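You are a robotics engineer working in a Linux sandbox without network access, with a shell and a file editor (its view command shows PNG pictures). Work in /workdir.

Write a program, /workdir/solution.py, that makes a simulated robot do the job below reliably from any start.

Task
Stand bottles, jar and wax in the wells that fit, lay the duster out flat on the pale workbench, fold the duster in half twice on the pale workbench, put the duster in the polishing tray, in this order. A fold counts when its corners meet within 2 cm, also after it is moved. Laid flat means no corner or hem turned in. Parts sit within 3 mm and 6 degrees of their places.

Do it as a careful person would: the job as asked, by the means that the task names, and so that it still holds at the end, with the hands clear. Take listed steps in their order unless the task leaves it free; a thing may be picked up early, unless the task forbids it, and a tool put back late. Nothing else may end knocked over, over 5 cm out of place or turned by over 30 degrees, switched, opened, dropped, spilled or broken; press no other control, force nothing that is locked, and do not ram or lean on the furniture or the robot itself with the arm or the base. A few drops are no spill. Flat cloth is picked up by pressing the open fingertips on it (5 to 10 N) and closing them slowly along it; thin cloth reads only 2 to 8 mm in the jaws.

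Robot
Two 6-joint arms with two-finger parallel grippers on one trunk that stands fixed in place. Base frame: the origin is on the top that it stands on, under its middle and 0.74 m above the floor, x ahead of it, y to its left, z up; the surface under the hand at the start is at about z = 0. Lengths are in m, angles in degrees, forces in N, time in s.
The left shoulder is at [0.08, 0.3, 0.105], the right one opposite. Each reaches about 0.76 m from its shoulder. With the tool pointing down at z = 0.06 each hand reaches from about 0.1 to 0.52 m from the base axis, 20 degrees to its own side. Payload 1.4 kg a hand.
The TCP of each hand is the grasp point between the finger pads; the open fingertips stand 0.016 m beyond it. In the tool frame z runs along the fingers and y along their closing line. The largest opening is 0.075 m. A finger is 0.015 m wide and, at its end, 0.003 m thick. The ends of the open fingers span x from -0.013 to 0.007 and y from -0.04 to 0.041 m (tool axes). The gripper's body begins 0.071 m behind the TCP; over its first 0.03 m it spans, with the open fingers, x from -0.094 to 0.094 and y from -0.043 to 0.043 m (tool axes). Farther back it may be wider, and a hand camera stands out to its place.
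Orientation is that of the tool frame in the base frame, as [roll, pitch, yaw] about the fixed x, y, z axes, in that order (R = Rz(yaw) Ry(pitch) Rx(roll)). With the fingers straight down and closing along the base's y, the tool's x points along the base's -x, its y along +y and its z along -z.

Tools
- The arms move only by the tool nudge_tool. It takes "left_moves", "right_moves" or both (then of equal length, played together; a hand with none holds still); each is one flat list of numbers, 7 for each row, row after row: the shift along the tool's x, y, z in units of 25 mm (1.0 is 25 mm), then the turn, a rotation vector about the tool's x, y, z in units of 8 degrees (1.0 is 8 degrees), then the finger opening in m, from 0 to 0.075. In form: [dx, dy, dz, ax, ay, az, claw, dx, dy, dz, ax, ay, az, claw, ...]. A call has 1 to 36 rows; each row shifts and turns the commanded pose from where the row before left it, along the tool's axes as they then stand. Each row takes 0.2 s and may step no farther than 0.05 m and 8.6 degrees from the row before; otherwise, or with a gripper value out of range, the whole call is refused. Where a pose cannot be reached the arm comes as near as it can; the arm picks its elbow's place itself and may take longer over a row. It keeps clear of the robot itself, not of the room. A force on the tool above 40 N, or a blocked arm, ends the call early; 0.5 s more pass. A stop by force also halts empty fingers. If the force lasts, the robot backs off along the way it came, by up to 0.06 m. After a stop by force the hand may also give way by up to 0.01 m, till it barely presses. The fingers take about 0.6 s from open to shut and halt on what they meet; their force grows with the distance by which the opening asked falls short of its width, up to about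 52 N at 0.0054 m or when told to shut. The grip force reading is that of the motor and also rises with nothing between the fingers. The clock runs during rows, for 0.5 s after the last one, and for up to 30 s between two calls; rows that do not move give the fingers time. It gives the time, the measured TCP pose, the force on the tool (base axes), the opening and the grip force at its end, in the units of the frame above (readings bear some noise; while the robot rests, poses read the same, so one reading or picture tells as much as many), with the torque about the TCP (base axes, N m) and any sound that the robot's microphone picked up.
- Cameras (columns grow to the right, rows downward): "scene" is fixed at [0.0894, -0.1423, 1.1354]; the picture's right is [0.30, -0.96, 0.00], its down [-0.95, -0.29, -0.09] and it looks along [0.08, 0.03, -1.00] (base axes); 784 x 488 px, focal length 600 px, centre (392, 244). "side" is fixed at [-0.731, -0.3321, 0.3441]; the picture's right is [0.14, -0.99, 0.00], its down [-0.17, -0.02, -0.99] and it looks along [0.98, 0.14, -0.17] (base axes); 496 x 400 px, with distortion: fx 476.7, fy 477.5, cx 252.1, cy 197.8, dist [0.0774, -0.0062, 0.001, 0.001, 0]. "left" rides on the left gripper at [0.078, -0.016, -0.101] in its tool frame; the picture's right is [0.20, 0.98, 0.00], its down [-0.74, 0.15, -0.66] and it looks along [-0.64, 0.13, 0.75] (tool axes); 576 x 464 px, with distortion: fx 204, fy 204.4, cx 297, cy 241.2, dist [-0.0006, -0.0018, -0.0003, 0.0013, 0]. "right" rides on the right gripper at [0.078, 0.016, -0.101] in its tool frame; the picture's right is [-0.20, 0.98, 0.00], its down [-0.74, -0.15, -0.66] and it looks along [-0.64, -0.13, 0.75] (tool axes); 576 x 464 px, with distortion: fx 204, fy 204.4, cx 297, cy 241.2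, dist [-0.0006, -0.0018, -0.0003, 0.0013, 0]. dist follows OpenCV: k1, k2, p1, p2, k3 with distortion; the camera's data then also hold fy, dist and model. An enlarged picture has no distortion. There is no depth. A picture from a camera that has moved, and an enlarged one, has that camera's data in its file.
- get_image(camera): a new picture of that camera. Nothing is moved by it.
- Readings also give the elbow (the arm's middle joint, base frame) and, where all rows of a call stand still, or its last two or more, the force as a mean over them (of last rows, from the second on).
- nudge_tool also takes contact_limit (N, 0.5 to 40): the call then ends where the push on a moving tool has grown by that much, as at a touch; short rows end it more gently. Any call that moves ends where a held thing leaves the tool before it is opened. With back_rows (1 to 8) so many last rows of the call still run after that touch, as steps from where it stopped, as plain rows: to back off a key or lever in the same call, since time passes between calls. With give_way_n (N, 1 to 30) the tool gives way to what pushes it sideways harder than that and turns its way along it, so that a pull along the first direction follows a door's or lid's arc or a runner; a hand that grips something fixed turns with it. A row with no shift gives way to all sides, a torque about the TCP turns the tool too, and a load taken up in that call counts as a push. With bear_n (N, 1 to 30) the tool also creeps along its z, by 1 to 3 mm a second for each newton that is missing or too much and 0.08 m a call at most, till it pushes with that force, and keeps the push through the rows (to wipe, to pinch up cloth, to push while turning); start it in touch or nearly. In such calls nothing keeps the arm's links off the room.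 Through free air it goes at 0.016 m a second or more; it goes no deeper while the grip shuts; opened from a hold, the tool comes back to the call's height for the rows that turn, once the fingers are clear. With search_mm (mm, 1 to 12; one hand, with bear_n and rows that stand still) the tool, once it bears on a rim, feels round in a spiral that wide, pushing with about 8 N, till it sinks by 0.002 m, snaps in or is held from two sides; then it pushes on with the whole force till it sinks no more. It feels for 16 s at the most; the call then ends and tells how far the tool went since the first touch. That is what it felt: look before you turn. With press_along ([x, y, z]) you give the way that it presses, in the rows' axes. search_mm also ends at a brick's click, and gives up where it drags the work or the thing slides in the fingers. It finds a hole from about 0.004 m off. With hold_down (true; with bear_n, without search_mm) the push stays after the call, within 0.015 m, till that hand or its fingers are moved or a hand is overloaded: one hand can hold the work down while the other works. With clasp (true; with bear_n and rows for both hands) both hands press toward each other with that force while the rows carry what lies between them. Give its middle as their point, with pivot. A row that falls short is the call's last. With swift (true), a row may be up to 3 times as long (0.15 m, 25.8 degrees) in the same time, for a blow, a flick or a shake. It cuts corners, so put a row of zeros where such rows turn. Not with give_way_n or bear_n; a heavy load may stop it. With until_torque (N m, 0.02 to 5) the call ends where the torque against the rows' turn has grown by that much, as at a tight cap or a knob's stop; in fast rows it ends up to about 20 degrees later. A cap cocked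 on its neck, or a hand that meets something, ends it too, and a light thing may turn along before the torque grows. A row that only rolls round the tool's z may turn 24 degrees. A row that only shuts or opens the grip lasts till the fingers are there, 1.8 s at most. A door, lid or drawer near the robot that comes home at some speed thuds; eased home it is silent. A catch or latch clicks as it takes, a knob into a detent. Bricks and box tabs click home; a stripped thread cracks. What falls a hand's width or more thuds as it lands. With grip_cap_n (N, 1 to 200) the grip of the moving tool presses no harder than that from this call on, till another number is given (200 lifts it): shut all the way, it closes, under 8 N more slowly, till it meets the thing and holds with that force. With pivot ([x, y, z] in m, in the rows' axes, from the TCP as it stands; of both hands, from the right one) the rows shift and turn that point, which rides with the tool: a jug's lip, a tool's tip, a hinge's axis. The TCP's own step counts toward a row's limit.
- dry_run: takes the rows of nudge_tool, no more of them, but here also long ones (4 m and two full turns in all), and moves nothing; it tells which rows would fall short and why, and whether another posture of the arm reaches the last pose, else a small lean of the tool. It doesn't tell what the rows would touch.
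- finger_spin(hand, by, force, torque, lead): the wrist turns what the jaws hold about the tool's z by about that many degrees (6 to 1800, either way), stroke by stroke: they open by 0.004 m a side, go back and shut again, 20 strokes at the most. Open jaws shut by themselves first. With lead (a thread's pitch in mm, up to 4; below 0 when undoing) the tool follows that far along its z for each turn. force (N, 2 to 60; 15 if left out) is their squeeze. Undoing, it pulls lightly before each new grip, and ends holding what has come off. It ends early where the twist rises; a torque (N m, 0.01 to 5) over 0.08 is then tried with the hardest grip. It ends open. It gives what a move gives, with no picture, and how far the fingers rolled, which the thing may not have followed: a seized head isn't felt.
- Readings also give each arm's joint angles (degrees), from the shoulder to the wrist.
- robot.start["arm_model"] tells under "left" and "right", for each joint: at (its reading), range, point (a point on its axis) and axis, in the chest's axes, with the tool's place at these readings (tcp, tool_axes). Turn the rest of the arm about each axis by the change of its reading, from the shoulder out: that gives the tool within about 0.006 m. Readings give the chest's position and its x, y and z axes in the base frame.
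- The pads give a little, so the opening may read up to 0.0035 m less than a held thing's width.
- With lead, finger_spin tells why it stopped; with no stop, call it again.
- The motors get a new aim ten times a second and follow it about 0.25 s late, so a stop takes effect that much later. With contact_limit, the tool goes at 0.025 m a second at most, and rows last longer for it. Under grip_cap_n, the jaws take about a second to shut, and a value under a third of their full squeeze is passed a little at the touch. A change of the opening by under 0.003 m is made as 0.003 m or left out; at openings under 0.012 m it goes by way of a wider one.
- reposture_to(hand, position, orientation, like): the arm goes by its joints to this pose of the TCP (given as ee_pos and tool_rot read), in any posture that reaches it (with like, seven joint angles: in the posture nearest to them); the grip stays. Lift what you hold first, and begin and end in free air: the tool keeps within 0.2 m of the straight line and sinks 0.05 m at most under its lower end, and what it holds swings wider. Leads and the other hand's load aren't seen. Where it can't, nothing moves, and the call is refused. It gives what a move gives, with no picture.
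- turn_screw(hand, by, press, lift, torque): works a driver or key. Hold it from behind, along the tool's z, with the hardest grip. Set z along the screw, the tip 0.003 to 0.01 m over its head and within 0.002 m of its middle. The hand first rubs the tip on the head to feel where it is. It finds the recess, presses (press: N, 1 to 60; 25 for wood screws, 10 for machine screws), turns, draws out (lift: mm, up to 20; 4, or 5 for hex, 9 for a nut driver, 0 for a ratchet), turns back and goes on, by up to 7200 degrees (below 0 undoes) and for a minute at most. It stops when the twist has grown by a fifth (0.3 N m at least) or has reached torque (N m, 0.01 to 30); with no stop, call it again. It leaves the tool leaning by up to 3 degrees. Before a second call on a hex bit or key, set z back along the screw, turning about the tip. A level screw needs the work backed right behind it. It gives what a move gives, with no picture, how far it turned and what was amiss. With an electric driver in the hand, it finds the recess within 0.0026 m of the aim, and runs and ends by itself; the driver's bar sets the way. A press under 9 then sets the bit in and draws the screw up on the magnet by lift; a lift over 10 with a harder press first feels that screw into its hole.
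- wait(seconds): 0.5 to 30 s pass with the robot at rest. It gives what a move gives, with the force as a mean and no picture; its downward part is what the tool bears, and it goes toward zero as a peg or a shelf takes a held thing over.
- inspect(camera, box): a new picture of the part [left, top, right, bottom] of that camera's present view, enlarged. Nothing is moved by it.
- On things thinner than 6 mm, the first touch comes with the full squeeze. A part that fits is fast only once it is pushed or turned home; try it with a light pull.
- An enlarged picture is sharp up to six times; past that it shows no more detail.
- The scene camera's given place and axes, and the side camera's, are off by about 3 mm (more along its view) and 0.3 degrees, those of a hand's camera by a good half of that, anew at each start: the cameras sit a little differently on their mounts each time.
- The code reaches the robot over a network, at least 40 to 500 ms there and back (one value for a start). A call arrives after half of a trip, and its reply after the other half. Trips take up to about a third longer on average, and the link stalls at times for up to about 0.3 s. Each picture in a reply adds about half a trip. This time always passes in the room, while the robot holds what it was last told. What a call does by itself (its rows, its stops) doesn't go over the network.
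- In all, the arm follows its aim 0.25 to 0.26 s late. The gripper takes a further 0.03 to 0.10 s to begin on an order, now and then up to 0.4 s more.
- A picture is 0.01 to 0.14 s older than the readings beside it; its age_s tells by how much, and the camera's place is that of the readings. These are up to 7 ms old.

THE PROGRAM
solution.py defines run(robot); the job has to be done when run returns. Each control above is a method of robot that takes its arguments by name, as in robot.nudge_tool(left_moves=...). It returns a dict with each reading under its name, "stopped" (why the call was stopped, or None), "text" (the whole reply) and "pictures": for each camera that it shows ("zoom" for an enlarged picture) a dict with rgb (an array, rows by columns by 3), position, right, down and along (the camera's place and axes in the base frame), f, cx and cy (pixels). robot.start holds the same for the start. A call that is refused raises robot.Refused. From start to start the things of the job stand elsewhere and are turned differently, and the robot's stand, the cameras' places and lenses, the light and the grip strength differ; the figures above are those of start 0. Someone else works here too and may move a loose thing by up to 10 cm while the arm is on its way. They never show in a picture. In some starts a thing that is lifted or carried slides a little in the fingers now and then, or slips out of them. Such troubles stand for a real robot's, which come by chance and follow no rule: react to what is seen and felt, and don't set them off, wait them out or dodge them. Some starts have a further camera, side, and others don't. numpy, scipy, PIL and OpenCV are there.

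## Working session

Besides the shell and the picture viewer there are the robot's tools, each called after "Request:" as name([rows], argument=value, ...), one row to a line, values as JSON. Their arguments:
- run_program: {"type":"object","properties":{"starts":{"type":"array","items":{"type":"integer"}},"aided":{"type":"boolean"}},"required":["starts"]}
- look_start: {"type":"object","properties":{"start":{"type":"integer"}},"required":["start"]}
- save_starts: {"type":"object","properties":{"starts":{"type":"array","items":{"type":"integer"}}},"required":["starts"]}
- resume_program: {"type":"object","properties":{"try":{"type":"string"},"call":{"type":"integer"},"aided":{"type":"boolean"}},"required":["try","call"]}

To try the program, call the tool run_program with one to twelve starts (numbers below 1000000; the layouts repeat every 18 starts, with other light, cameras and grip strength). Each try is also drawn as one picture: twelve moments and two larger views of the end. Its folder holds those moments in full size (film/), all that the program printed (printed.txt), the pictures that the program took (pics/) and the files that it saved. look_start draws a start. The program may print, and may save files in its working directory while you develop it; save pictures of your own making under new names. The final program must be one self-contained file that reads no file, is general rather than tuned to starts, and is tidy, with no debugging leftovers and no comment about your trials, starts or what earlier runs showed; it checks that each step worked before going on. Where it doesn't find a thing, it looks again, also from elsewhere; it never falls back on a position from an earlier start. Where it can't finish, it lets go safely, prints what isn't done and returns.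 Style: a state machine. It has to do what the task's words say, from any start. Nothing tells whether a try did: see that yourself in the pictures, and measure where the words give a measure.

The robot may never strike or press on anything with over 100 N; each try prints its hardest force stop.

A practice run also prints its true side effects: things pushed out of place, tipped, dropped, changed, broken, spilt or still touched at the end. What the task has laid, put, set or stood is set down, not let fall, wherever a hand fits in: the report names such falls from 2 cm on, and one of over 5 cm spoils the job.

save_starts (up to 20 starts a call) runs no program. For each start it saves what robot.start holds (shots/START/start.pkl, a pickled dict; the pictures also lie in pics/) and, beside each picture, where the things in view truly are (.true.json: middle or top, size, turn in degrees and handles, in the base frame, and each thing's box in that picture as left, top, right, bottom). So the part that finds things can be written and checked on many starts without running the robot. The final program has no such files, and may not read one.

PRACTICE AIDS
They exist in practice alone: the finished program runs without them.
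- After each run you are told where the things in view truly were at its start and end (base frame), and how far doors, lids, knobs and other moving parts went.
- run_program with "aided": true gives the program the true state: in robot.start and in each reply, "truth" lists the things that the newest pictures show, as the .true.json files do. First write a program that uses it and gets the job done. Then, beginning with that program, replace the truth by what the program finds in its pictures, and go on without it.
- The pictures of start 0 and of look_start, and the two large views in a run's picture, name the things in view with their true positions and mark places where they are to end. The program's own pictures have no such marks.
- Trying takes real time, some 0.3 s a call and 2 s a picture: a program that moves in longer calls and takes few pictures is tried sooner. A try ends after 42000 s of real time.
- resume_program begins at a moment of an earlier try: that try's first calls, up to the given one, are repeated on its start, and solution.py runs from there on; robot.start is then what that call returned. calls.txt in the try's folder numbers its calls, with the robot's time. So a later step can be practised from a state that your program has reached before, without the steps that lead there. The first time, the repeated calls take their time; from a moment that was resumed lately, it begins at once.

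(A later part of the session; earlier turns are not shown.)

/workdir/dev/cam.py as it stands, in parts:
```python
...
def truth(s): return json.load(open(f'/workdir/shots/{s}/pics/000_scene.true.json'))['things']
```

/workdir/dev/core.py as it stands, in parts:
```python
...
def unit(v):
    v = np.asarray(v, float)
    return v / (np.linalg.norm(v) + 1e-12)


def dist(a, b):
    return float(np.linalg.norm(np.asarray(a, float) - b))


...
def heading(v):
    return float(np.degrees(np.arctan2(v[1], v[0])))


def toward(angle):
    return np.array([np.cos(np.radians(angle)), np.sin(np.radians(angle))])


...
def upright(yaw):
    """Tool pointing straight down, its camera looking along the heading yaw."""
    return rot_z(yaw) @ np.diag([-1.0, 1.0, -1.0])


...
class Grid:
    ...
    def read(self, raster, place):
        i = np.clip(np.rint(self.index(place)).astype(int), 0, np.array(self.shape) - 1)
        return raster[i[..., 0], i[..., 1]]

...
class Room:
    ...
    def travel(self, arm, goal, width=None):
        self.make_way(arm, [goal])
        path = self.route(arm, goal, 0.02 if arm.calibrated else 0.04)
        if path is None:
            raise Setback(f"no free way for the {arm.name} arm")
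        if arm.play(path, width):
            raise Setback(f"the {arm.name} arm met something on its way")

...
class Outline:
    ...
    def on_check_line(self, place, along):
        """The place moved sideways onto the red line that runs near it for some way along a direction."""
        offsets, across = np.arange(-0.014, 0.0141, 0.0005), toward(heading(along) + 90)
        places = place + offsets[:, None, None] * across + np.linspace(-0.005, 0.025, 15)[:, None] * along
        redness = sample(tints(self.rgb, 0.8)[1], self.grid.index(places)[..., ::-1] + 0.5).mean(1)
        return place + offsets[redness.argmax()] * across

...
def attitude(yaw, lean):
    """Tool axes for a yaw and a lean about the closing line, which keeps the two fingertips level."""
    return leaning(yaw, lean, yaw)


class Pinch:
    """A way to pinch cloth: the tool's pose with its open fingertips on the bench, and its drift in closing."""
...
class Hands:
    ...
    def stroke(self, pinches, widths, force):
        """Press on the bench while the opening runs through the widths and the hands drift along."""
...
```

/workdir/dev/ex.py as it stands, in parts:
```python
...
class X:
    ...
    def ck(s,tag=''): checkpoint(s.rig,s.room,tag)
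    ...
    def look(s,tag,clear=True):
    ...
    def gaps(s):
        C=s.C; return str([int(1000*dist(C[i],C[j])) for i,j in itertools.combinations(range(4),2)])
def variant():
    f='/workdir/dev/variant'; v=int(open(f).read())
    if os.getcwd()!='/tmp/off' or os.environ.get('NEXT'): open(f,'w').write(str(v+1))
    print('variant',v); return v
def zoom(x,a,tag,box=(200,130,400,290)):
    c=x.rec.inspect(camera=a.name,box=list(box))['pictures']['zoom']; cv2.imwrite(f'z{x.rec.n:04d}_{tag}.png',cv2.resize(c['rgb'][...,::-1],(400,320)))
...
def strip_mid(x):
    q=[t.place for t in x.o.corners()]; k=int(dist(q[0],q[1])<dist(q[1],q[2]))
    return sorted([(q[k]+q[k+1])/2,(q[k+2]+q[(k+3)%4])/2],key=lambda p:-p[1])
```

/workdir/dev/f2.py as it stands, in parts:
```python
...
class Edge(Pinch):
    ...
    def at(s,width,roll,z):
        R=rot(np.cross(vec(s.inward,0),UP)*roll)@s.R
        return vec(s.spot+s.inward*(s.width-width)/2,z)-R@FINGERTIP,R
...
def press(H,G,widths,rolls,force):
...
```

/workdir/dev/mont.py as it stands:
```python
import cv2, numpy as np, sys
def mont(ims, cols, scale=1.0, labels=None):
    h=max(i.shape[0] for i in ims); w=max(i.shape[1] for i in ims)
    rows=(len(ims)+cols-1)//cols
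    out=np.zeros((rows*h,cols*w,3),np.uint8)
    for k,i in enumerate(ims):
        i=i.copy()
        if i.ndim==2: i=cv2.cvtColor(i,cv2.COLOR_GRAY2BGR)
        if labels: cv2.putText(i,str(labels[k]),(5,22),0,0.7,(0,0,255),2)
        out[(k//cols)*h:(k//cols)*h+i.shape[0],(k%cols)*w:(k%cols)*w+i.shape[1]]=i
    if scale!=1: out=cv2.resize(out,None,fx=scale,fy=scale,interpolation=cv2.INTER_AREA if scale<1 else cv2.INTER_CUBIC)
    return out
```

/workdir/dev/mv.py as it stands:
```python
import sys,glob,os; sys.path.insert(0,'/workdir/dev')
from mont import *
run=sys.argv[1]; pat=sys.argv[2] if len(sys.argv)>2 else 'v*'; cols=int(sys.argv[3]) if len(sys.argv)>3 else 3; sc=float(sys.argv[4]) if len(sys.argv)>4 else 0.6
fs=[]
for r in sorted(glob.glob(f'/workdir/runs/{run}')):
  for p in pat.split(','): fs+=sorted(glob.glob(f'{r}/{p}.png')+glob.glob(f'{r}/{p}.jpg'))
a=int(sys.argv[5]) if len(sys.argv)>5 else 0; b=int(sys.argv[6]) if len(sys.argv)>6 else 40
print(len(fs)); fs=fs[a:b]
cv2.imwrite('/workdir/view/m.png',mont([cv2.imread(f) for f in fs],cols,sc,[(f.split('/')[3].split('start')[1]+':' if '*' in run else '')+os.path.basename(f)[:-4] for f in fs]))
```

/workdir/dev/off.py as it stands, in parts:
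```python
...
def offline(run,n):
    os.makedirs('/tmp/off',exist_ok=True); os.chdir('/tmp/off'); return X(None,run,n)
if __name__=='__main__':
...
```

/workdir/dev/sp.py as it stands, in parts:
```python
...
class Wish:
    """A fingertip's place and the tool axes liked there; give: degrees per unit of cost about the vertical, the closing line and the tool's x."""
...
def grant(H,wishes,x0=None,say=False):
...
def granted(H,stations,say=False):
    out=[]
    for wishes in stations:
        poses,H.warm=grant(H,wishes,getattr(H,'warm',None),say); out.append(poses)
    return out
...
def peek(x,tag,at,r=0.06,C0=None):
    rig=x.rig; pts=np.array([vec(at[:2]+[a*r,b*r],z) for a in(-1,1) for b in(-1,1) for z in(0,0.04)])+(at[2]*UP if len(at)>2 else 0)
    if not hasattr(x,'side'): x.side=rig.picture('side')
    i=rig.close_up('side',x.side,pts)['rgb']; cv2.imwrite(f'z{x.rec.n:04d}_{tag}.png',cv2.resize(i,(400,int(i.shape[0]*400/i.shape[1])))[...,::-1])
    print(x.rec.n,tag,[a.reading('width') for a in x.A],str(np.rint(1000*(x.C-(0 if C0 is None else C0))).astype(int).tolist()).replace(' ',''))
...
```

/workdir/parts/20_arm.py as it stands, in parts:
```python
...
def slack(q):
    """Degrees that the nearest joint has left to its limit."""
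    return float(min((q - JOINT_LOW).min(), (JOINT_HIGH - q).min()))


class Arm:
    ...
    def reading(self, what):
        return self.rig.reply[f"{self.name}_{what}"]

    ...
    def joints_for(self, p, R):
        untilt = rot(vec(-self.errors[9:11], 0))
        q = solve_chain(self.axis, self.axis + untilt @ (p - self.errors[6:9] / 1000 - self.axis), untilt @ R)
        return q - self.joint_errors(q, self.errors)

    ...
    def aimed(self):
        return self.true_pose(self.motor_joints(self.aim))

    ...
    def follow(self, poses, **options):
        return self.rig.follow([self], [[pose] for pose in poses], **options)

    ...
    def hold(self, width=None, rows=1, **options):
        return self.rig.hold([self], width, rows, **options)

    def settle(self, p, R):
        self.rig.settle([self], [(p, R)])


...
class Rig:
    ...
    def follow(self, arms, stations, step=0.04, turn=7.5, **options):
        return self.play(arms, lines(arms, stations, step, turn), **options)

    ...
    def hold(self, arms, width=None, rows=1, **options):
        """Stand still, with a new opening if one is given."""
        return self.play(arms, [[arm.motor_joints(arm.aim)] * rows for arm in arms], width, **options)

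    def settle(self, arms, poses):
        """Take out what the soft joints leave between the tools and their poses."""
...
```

View /workdir/view/m.png

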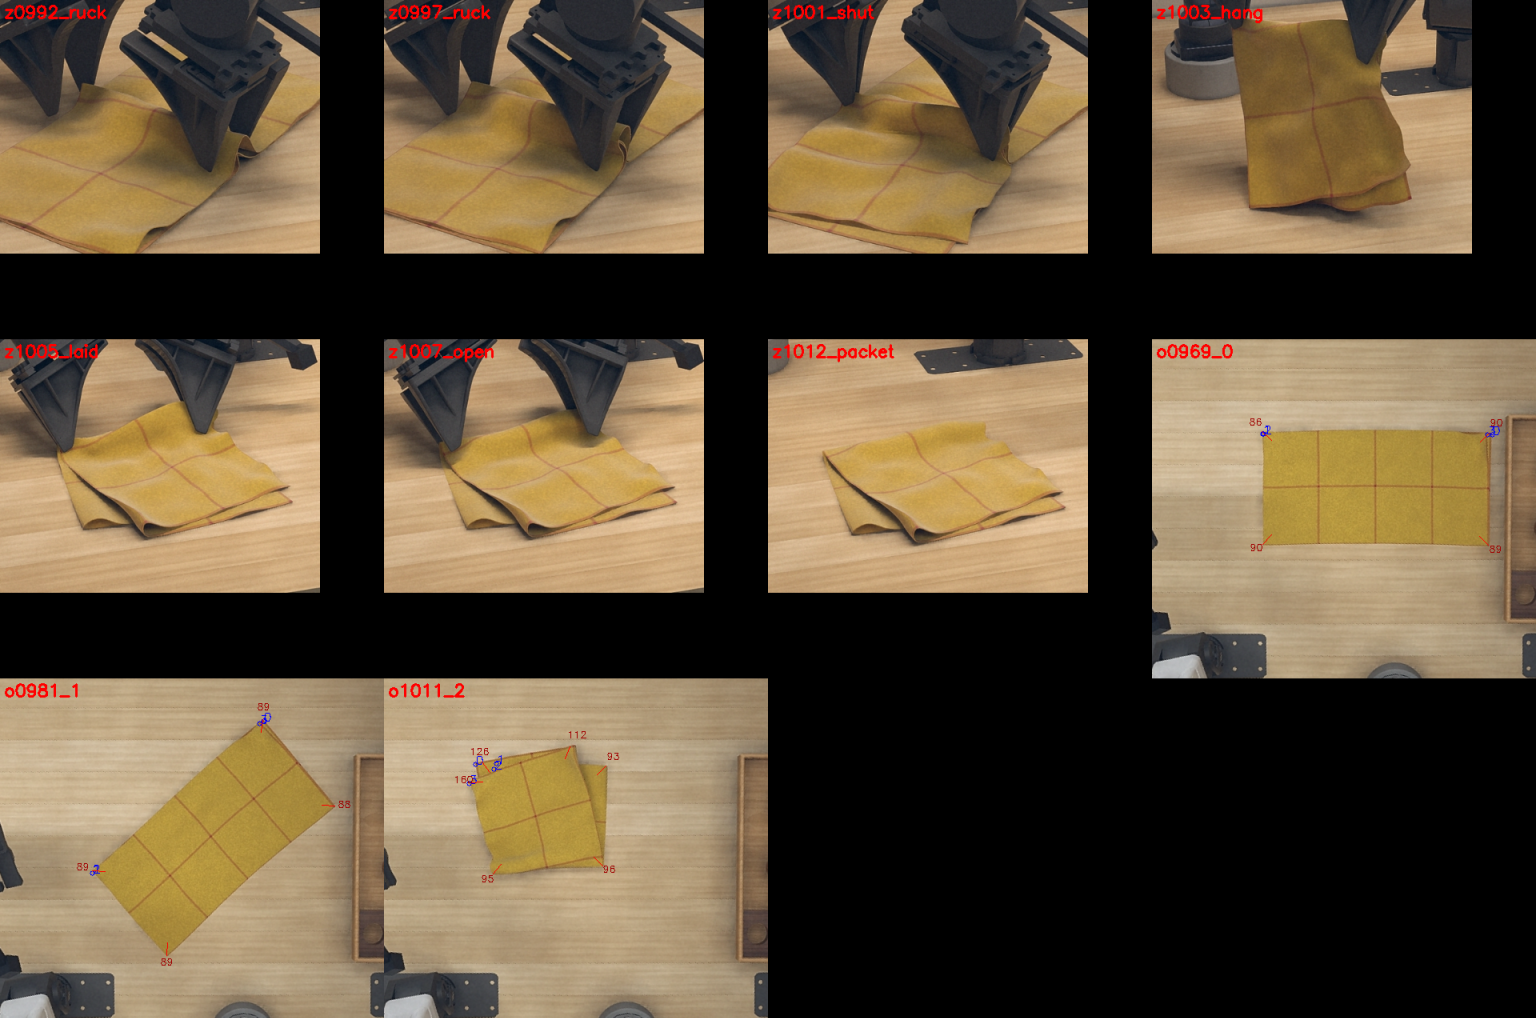

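```bash
cd /workdir
cat >> dev/sp.py <<'E'
FIXED=(.01,.01,.01)
def step_aside(H,holder,wish,z,say=True):
    """the holding hand tilts away so that the other can have its wish"""
    place=vec(holder.tip()[:2],z); H.warm=None
    ws=[Wish(holder,place,attitude(holder.attitude[0],0),give=(4,10,10)),wish]
    poses=grant(H,ws,say=say)[0]; holder.follow([poses[0]],step=0.015); holder.settle(*poses[0]); return poses[0]
def approach(H,arm,spot,R,w):
    other=H.rig.other(arm); ws=[Wish(arm,vec(spot,0.065),R,w)]
    if other.holding: ws.append(Wish(other,other.aimed()[0]+other.aimed()[1]@FINGERTIP,other.aimed()[1],give=FIXED))
    H.room.travel(arm,arm.joints_for(*grant(H,ws,say=True)[0][0]),w)
def ruck(x,arm,spot,yaw,ends=(0.045,0.04),force=8,C0=None,up=0.012):
    H=x.H; w=0.075; other=H.rig.other(arm)
    p=next(p for lean in (0,3,-3,6,-6,9,-9,12,-12) for p in [Pinch(arm,spot,yaw,lean,w)] if slack(arm.joints_for(*p.pose(0.014)))>3); print('lean',p.lean)
    if other.holding: step_aside(H,other,Wish(arm,vec(spot,0.01),p.R,w,give=FIXED),0.02)
    approach(H,arm,spot,p.R,w); arm.follow([p.pose(0.014)],step=0.02); arm.settle(*p.pose(0.014)); peek(x,'over',spot,0.1,C0); zoom(x,arm,'cam',(170,100,430,308)); arm.follow([p.pose(0.006)],step=0.008)
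    for k,end in enumerate(ends):
        if k: arm.hold(w,3)
        H.stroke([p],[w]*10+list(np.arange(w,end-0.001,-0.005))+[end],force)
        arm.follow([p.pose(up)]*2,step=0.008); peek(x,'ruck',spot,0.1,C0)
    zoom(x,arm,'cam',(170,100,430,308))
    ws=list(np.arange(end-0.008,0.013,-0.008))+[0,0,0]
    arm.hold(np.array(ws),len(ws)); arm.hold(rows=2,grip_cap_n=40); arm.hold(grip_cap_n=200); peek(x,'shut',spot,0.1,C0)
    arm.holding=arm.reading('width')>0.001; arm.attitude=(yaw,p.lean)
    return p
def hem_grip(x,arm,edge,inward,yaw,depth,thick,force=6,C0=None):
    H=x.H; other=H.rig.other(arm); w=depth+0.007
    g=next(g for lean in (0,3,-3,6,-6,9,-9,12,-12) for g in [Edge(arm,edge,inward,toward(heading(inward)+90),-0.007,yaw,lean,depth)] if slack(arm.joints_for(*g.at(w,np.degrees(thick/w),0.022)))>3); print('lean',g.lean)
    pose=g.at(w,np.degrees(thick/w),0.022)
    if other.holding: step_aside(H,other,Wish(arm,vec(g.spot,0.005),pose[1],w,give=FIXED),0.02)
    approach(H,arm,g.spot,g.R,w); arm.follow([pose],step=0.02); arm.settle(*pose); zoom(x,arm,'cam',(170,100,430,308)); arm.follow([g.at(w,np.degrees(thick/w),0.011)],step=0.008)
    widths=np.array([w]*10+list(np.arange(w-0.004,0.0135,-0.004))+[0,0,0]); rolls=np.degrees(thick/np.maximum(widths,0.02))[:,None]
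    press(H,[g],widths,rolls,force); arm.hold(rows=2,grip_cap_n=40); arm.follow([g.at(0,0,0.015)],step=0.01,grip_cap_n=200); peek(x,'hem',g.spot,0.1,C0)
    arm.holding=arm.reading('width')>0.001; arm.attitude=(yaw,g.lean)
    return g
E
cat > solution.py <<'E'
import sys; sys.path.insert(0,'/workdir/dev')
from sp import *
def run(robot):
    x=X(robot,'063_start9',968); H=x.H; rig=x.rig; x.show=0; x.look('0'); L,R=x.A; off=os.getcwd()=='/tmp/off'; C0=x.C
    C,E=sorted(strip_mid(x),key=lambda p:p[0]); v=unit(E-C); e=x.o.on_check_line(E-0.018*v,-v); c=x.o.on_check_line(C+0.022*v,v); yaw=heading(e-c)
    ruck(x,L,e,yaw,C0=C0); ruck(x,R,c+0.003*v,yaw,C0=C0); x.ck()
    span=dist(e,c)+0.003; mid=(e+c)/2
    def st(y,z,w=0.0,xm=mid[0]): return [Wish(a,vec(xm+a.side*span/2,y,z),upright(0),w,0,(4,10,12)) for a in x.A]
    H.warm=None
    rig.follow(x.A,granted(H,[st(mid[1],z) for z in(0.03,0.08,0.13,0.17)],True),step=0.02); rig.hold(x.A,rows=3); peek(x,'hang',vec(mid,0.07),0.12)
    rig.follow(x.A,granted(H,[st(y,z) for y,z in((0.1,0.17),(0.17,0.165),(0.24,0.16),(0.235,0.135),(0.14,0.09),(0.07,0.05),(0.035,0.025),(0.015,0.013))],True),step=0.025); peek(x,'laid',vec(0.33,0.06),0.12); x.ck()
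    rig.follow(x.A,granted(H,[st(0.015-w/2,0.02,w) for w in(0.013,0.024,0.03)],True),width=np.array([0.013,0.024,0.03]))
    for a in x.A: a.holding=False
    rig.follow(x.A,granted(H,[st(y,z,0.03) for y,z in((-0.03,0.022),(-0.055,0.028),(-0.06,0.07))],True),step=0.012)
    x.look('2'); print(x.gaps(),x.rec.truth['duster']['top_z']); peek(x,'packet',vec(0.32,0.06),0.12); x.ck(); C0=x.C
    box=cv2.boxPoints(cv2.minAreaRect(x.o.rim.astype(np.float32))); c,e=sorted(sorted(box,key=lambda p:p[1])[:2],key=lambda p:p[0])
    if off: c,e=vec(.237,-.03),vec(.412,-.03)
    v=unit(e-c); u=toward(heading(v)+90)
    def edge(p):
        if off: return p
        t=np.arange(-0.02,0.03,0.001); return p+t[x.o.grid.read(x.o.mask,p+t[:,None]*u).argmax()]*u
    G=[hem_grip(x,a,edge(p),u,heading(v),0.03,0.002,C0=C0) for a,p in((L,e-0.02*v),(R,c+0.022*v))]; x.ck()
    span=dist(G[0].end,G[1].end)+0.002; mid=(G[0].end+G[1].end)/2; H.warm=None
    rig.follow(x.A,granted(H,[st(mid[1]+dy,z,0,mid[0]) for dy,z in((0.003,0.03),(0.01,0.06),(-0.04,0.06),(-0.08,0.06))],True),step=0.015); peek(x,'drag',vec(0.32,-0.03,0.02),0.12,C0)
    rig.follow(x.A,granted(H,[st(mid[1]+dy,z,0,mid[0]) for dy,z in((-0.1,0.03),(-0.108,0.012))]),step=0.015)
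    rig.follow(x.A,granted(H,[st(mid[1]-0.108-w/2,0.02,w,mid[0]) for w in(0.013,0.024,0.03)]),width=np.array([0.013,0.024,0.03]))
    for a in x.A: a.holding=False
    rig.follow(x.A,granted(H,[st(mid[1]+dy,z,0.03,mid[0]) for dy,z in((-0.13,0.03),(-0.13,0.07))],True),step=0.012)
    x.look('3'); print(x.gaps(),x.rec.truth['duster']['top_z']); peek(x,'packet',vec(0.32,-0.04),0.12)
E
python3 dev/off.py | grep -v "^[0-9]* \(ruck\|shut\|over\)" | cut -c1-90
```

```text
969 0 [[409,-153,1],[411,206,1],[411,205,6],[410,-145,1]] 0.5 0.50 
lean 0
   grant [[0, -2, 2]] lack 0.0 3
lean 0
   grant [[-9, -8, 60], [0, 0, 0]] lack 0.1 14
   grant [[0, 0, 0], [0, 0, 0]] lack 0.0 0
CK 1005  t=1732
   grant [[-2, 18, 24], [-1, -8, -24]] lack 0.0 14
   grant [[-1, 14, 27], [-2, -6, -25]] lack 0.0 14
   grant [[-1, 7, 29], [-2, -1, -26]] lack 0.0 3
   grant [[-1, -1, 29], [-2, 4, -25]] lack 0.0 14
1008 hang [0.0019, 0.0019] [[409,-153,1],[411,206,1],[411,205,6],[410,-145,1]]
   grant [[-1, -2, 30], [-2, 3, -24]] lack 0.0 14
   grant [[-2, -6, 29], [-1, 1, -27]] lack 0.0 3
   grant [[-2, -10, 21], [-8, 8, -36]] lack 0.0 3
   grant [[-2, -5, 23], [-6, 6, -32]] lack 0.0 14
   grant [[-2, -1, 23], [-4, 3, -29]] lack 0.0 14
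   grant [[-2, 0, 23], [-4, 3, -29]] lack 0.0 14
   grant [[-2, 0, 23], [-4, 3, -29]] lack 0.0 14
   grant [[-2, 0, 23], [-4, 3, -29]] lack 0.0 14
1010 laid [0.0019, 0.0019] [[409,-153,1],[411,206,1],[411,205,6],[410,-145,1]]
CK 1010  t=1732
   grant [[-2, 0, 23], [-4, 3, -29]] lack 0.0 14
   grant [[-2, 0, 23], [-4, 3, -29]] lack 0.0 14
   grant [[-2, 0, 23], [-4, 3, -29]] lack 0.0 14
   grant [[-2, 0, 23], [-4, 3, -29]] lack 0.0 14
   grant [[-2, 0, 23], [-4, 3, -29]] lack 0.0 14
   grant [[-2, 0, 23], [-4, 3, -29]] lack 0.0 14
1015 2 [[409,-153,1],[411,206,1],[411,205,6],[410,-145,1]] 0.5 0.50 
[359, 358, 8, 5, 351, 350] 0.011
1016 packet [np.float64(0.03), np.float64(0.03)] [[409,-153,1],[411,206,1],[411,205,6],[41
CK 1016  t=1732
lean 6
   grant [[0, -1, 1]] lack 0.0 3
1024 hem [0.0019, np.float64(0.03)] [[0,0,0],[0,0,0],[0,0,0],[0,0,0]]
lean 0
   grant [[-2, -2, 42], [0, 0, 0]] lack 0.1 14
   grant [[-3, 0, -4], [0, 0, 0]] lack 0.0 14
1033 hem [0.0019, 0.0019] [[0,0,0],[0,0,0],[0,0,0],[0,0,0]]
CK 1033  t=1732
   grant [[-2, 15, 26], [-1, -7, -26]] lack 0.0 14
   grant [[-2, 14, 25], [-2, -2, -27]] lack 0.0 14
   grant [[-2, 11, 23], [-2, 3, -28]] lack 0.0 3
   grant [[-2, 6, 25], [-2, 6, -27]] lack 0.0 0
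1035 drag [0.0019, 0.0019] [[0,0,0],[0,0,0],[0,0,0],[0,0,0]]
   grant [[-2, 5, 27], [-2, 7, -24]] lack 0.3 14
   grant [[-1, 5, 29], [-2, 7, -25]] lack 0.0 2
1041 3 [[409,-153,1],[411,206,1],[411,205,6],[410,-145,1]] 0.5 0.50 
[359, 358, 8, 5, 351, 350] 0.011
1042 packet [np.float64(0.03), np.float64(0.03)] [[409,-153,1],[411,206,1],[411,205,6],[41
/workdir/dev/core.py:365: UserWarning: Gimbal lock detected. Setting third angle to zero since it is not possible to uniquely determine all angles.
  self.reply = self.robot.nudge_tool(**moves, **options)
```

```bash
cd /workdir; sed -i 's/p.R,w,give=FIXED),0.02)/p.R,w,give=FIXED),0.03)/' dev/sp.py; python3 dev/off.py | grep -c lack
```

```text
30/workdir/dev/core.py:365: UserWarning: Gimbal lock detected. Setting third angle to zero since it is not possible to uniquely determine all angles.
  self.reply = self.robot.nudge_tool(**moves, **options)
```

Request:
resume_program(try="063_start9", call=968, aided=true)

```text
start 9: the program ran to its end; ended at 1864 s after 88 calls; force stops 0; side effects: none; picture: runs/083_start9/film.png
truly, at the start (base frame, m): polishing tray middle [0.243, -0.012, 0.014], turned 29.0 degrees; shellac bottle middle [0.284, 0.028, 0.054], turned 29.0 degrees; oil bottle middle [0.244, -0.119, 0.046], turned 29.0 degrees; pumice jar middle [0.323, -0.065, 0.034], turned 29.0 degrees; wax stick middle [0.201, -0.029, 0.044], turned 29.0 degrees; duster middle [0.294, 0.571, 0.017], its own corners [[0.241, 0.458, 0.001], [0.215, 0.587, 0.001], [0.411, 0.645, 0.001], [0.406, 0.59, 0.001]], 27% lying open; pale workbench top [0.16, 0.345, 0.0], turned -90.0 degrees; polishing tray top [0.26, -0.043, 0.006], turned 29.0 degrees
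truly, at the end (base frame, m): polishing tray middle [0.274, -0.292, 0.014], turned 89.0 degrees; shellac bottle middle [0.259, -0.237, 0.054], turned 89.0 degrees; oil bottle middle [0.368, -0.343, 0.046], turned 89.0 degrees; pumice jar middle [0.359, -0.248, 0.034], turned 89.0 degrees; wax stick middle [0.268, -0.337, 0.044], turned 89.0 degrees; duster middle [0.331, -0.036, 0.003], its own corners [[0.42, 0.042, 0.001], [0.422, 0.043, 0.001], [0.421, 0.045, 0.009], [0.419, 0.032, 0.001]], 25% lying open; pale workbench top [0.16, 0.345, 0.0], turned -90.0 degrees; polishing tray top [0.31, -0.292, 0.006], turned 89.0 degrees
42,0],[24,47,0]]
lean 0
   grant [[-4, 6, 59], [0, 0, 0]] lack 1.0 14
   grant [[-3, -2, -8], [0, 0, 0]] lack 0.0 14
999 over [0.0035, 0.0746] [[25,51,0],[31,-57,0],[32,-57,-2],[22,51,1]]
1004 ruck [0.0035, 0.0458] [[17,50,0],[23,-59,0],[23,-58,-1],[13,50,1]]
1008 ruck [0.0035, 0.0406] [[3,49,0],[11,-62,0],[12,-61,-1],[1,49,1]]
1013 shut [0.0035, 0.009] [[3,48,0],[11,-62,0],[12,-61,-1],[0,49,1]]
CK 1013  t=1795
   grant [[-2, 18, 24], [-1, -8, -24]] lack 0.0 14
   grant [[-1, 14, 27], [-2, -6, -25]] lack 0.0 14
   grant [[-2, 6, 28], [-2, 2, -27]] lack 0.0 14
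   grant [[-2, -1, 29], [-2, 4, -25]] lack 0.0 14
1016 hang [0.0035, 0.0074] [[405,24,26],[402,24,27],[405,35,29],[402,24,39]]
   grant [[-1, -2, 30], [-1, 3, -24]] lack 0.0 3
   grant [[-1, -5, 30], [-1, 0, -26]] lack 0.0 14
   grant [[-2, -10, 22], [-7, 7, -35]] lack 0.0 3
   grant [[-2, -5, 24], [-5, 5, -32]] lack 0.0 14
   grant [[-2, -1, 24], [-4, 3, -29]] lack 0.0 14
   grant [[-2, -1, 24], [-4, 3, -29]] lack 0.0 14
   grant [[-2, -1, 24], [-4, 3, -29]] lack 0.0 14
   grant [[-2, -1, 24], [-4, 3, -29]] lack 0.0 14
1018 laid [0.0035, 0.0074] [[412,142,1],[413,145,1],[411,148,9],[412,128,1]]
CK 1018  t=1807
   grant [[-2, -1, 24], [-4, 3, -29]] lack 0.0 14
   grant [[-2, -1, 24], [-4, 3, -29]] lack 0.0 14
   grant [[-2, -1, 24], [-4, 3, -29]] lack 0.0 14
   grant [[-2, -1, 24], [-4, 3, -29]] lack 0.0 14
   grant [[-2, -1, 24], [-4, 3, -29]] lack 0.0 14
   grant [[-2, -1, 24], [-4, 3, -29]] lack 0.0 14
1023 2 [[412,142,1],[413,145,1],[411,148,9],[412,128,1]] 0.26 0.25 
[3, 10, 13, 8, 17, 21] 0.021
1024 packet [0.0304, 0.0304] [[412,142,1],[413,145,1],[411,148,9],[412,128,1]]
CK 1024  t=1817
lean 6
   grant [[0, -1, 1]] lack 0.0 3
1033 hem [0.0032, 0.0304] [[-10,20,0],[-8,16,0],[-5,11,0],[-8,20,0]]
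lean 0
   grant [[-3, -3, 42], [0, 0, 0]] lack 0.0 14
   grant [[0, -1, -1], [0, 0, 0]] lack 0.0 0
1047 hem [0.0032, 0.0022] [[5,6,0],[6,4,0],[7,1,0],[4,10,0]]
CK 1047  t=1849
   grant [[-2, 18, 24], [-1, -9, -23]] lack 0.0 14
   grant [[-2, 16, 25], [-2, -6, -25]] lack 0.0 3
   grant [[-2, 14, 26], [-2, -5, -26]] lack 0.0 3
   grant [[-4, 9, 25], [-2, -3, -28]] lack 0.0 3
1049 drag [0.0032, 0.0022] [[10,-98,0],[11,-101,0],[12,-101,0],[9,-94,0]]
   grant [[-2, 5, 26], [-2, 7, -25]] lack 0.0 14
   grant [[0, 4, 28], [-2, 7, -25]] lack 0.0 14
1055 3 [[420,42,1],[422,43,1],[421,45,9],[419,32,1]] 0.25 0.24 
[2, 8, 10, 8, 11, 15] 0.021
1056 packet [0.0298, 0.0294] [[420,42,1],[422,43,1],[421,45,9],[419,32,1]]
```

```bash
cd /workdir; python3 dev/mv.py '083_start9' 'z*,o*' 6 0.75
```

```text
24
```

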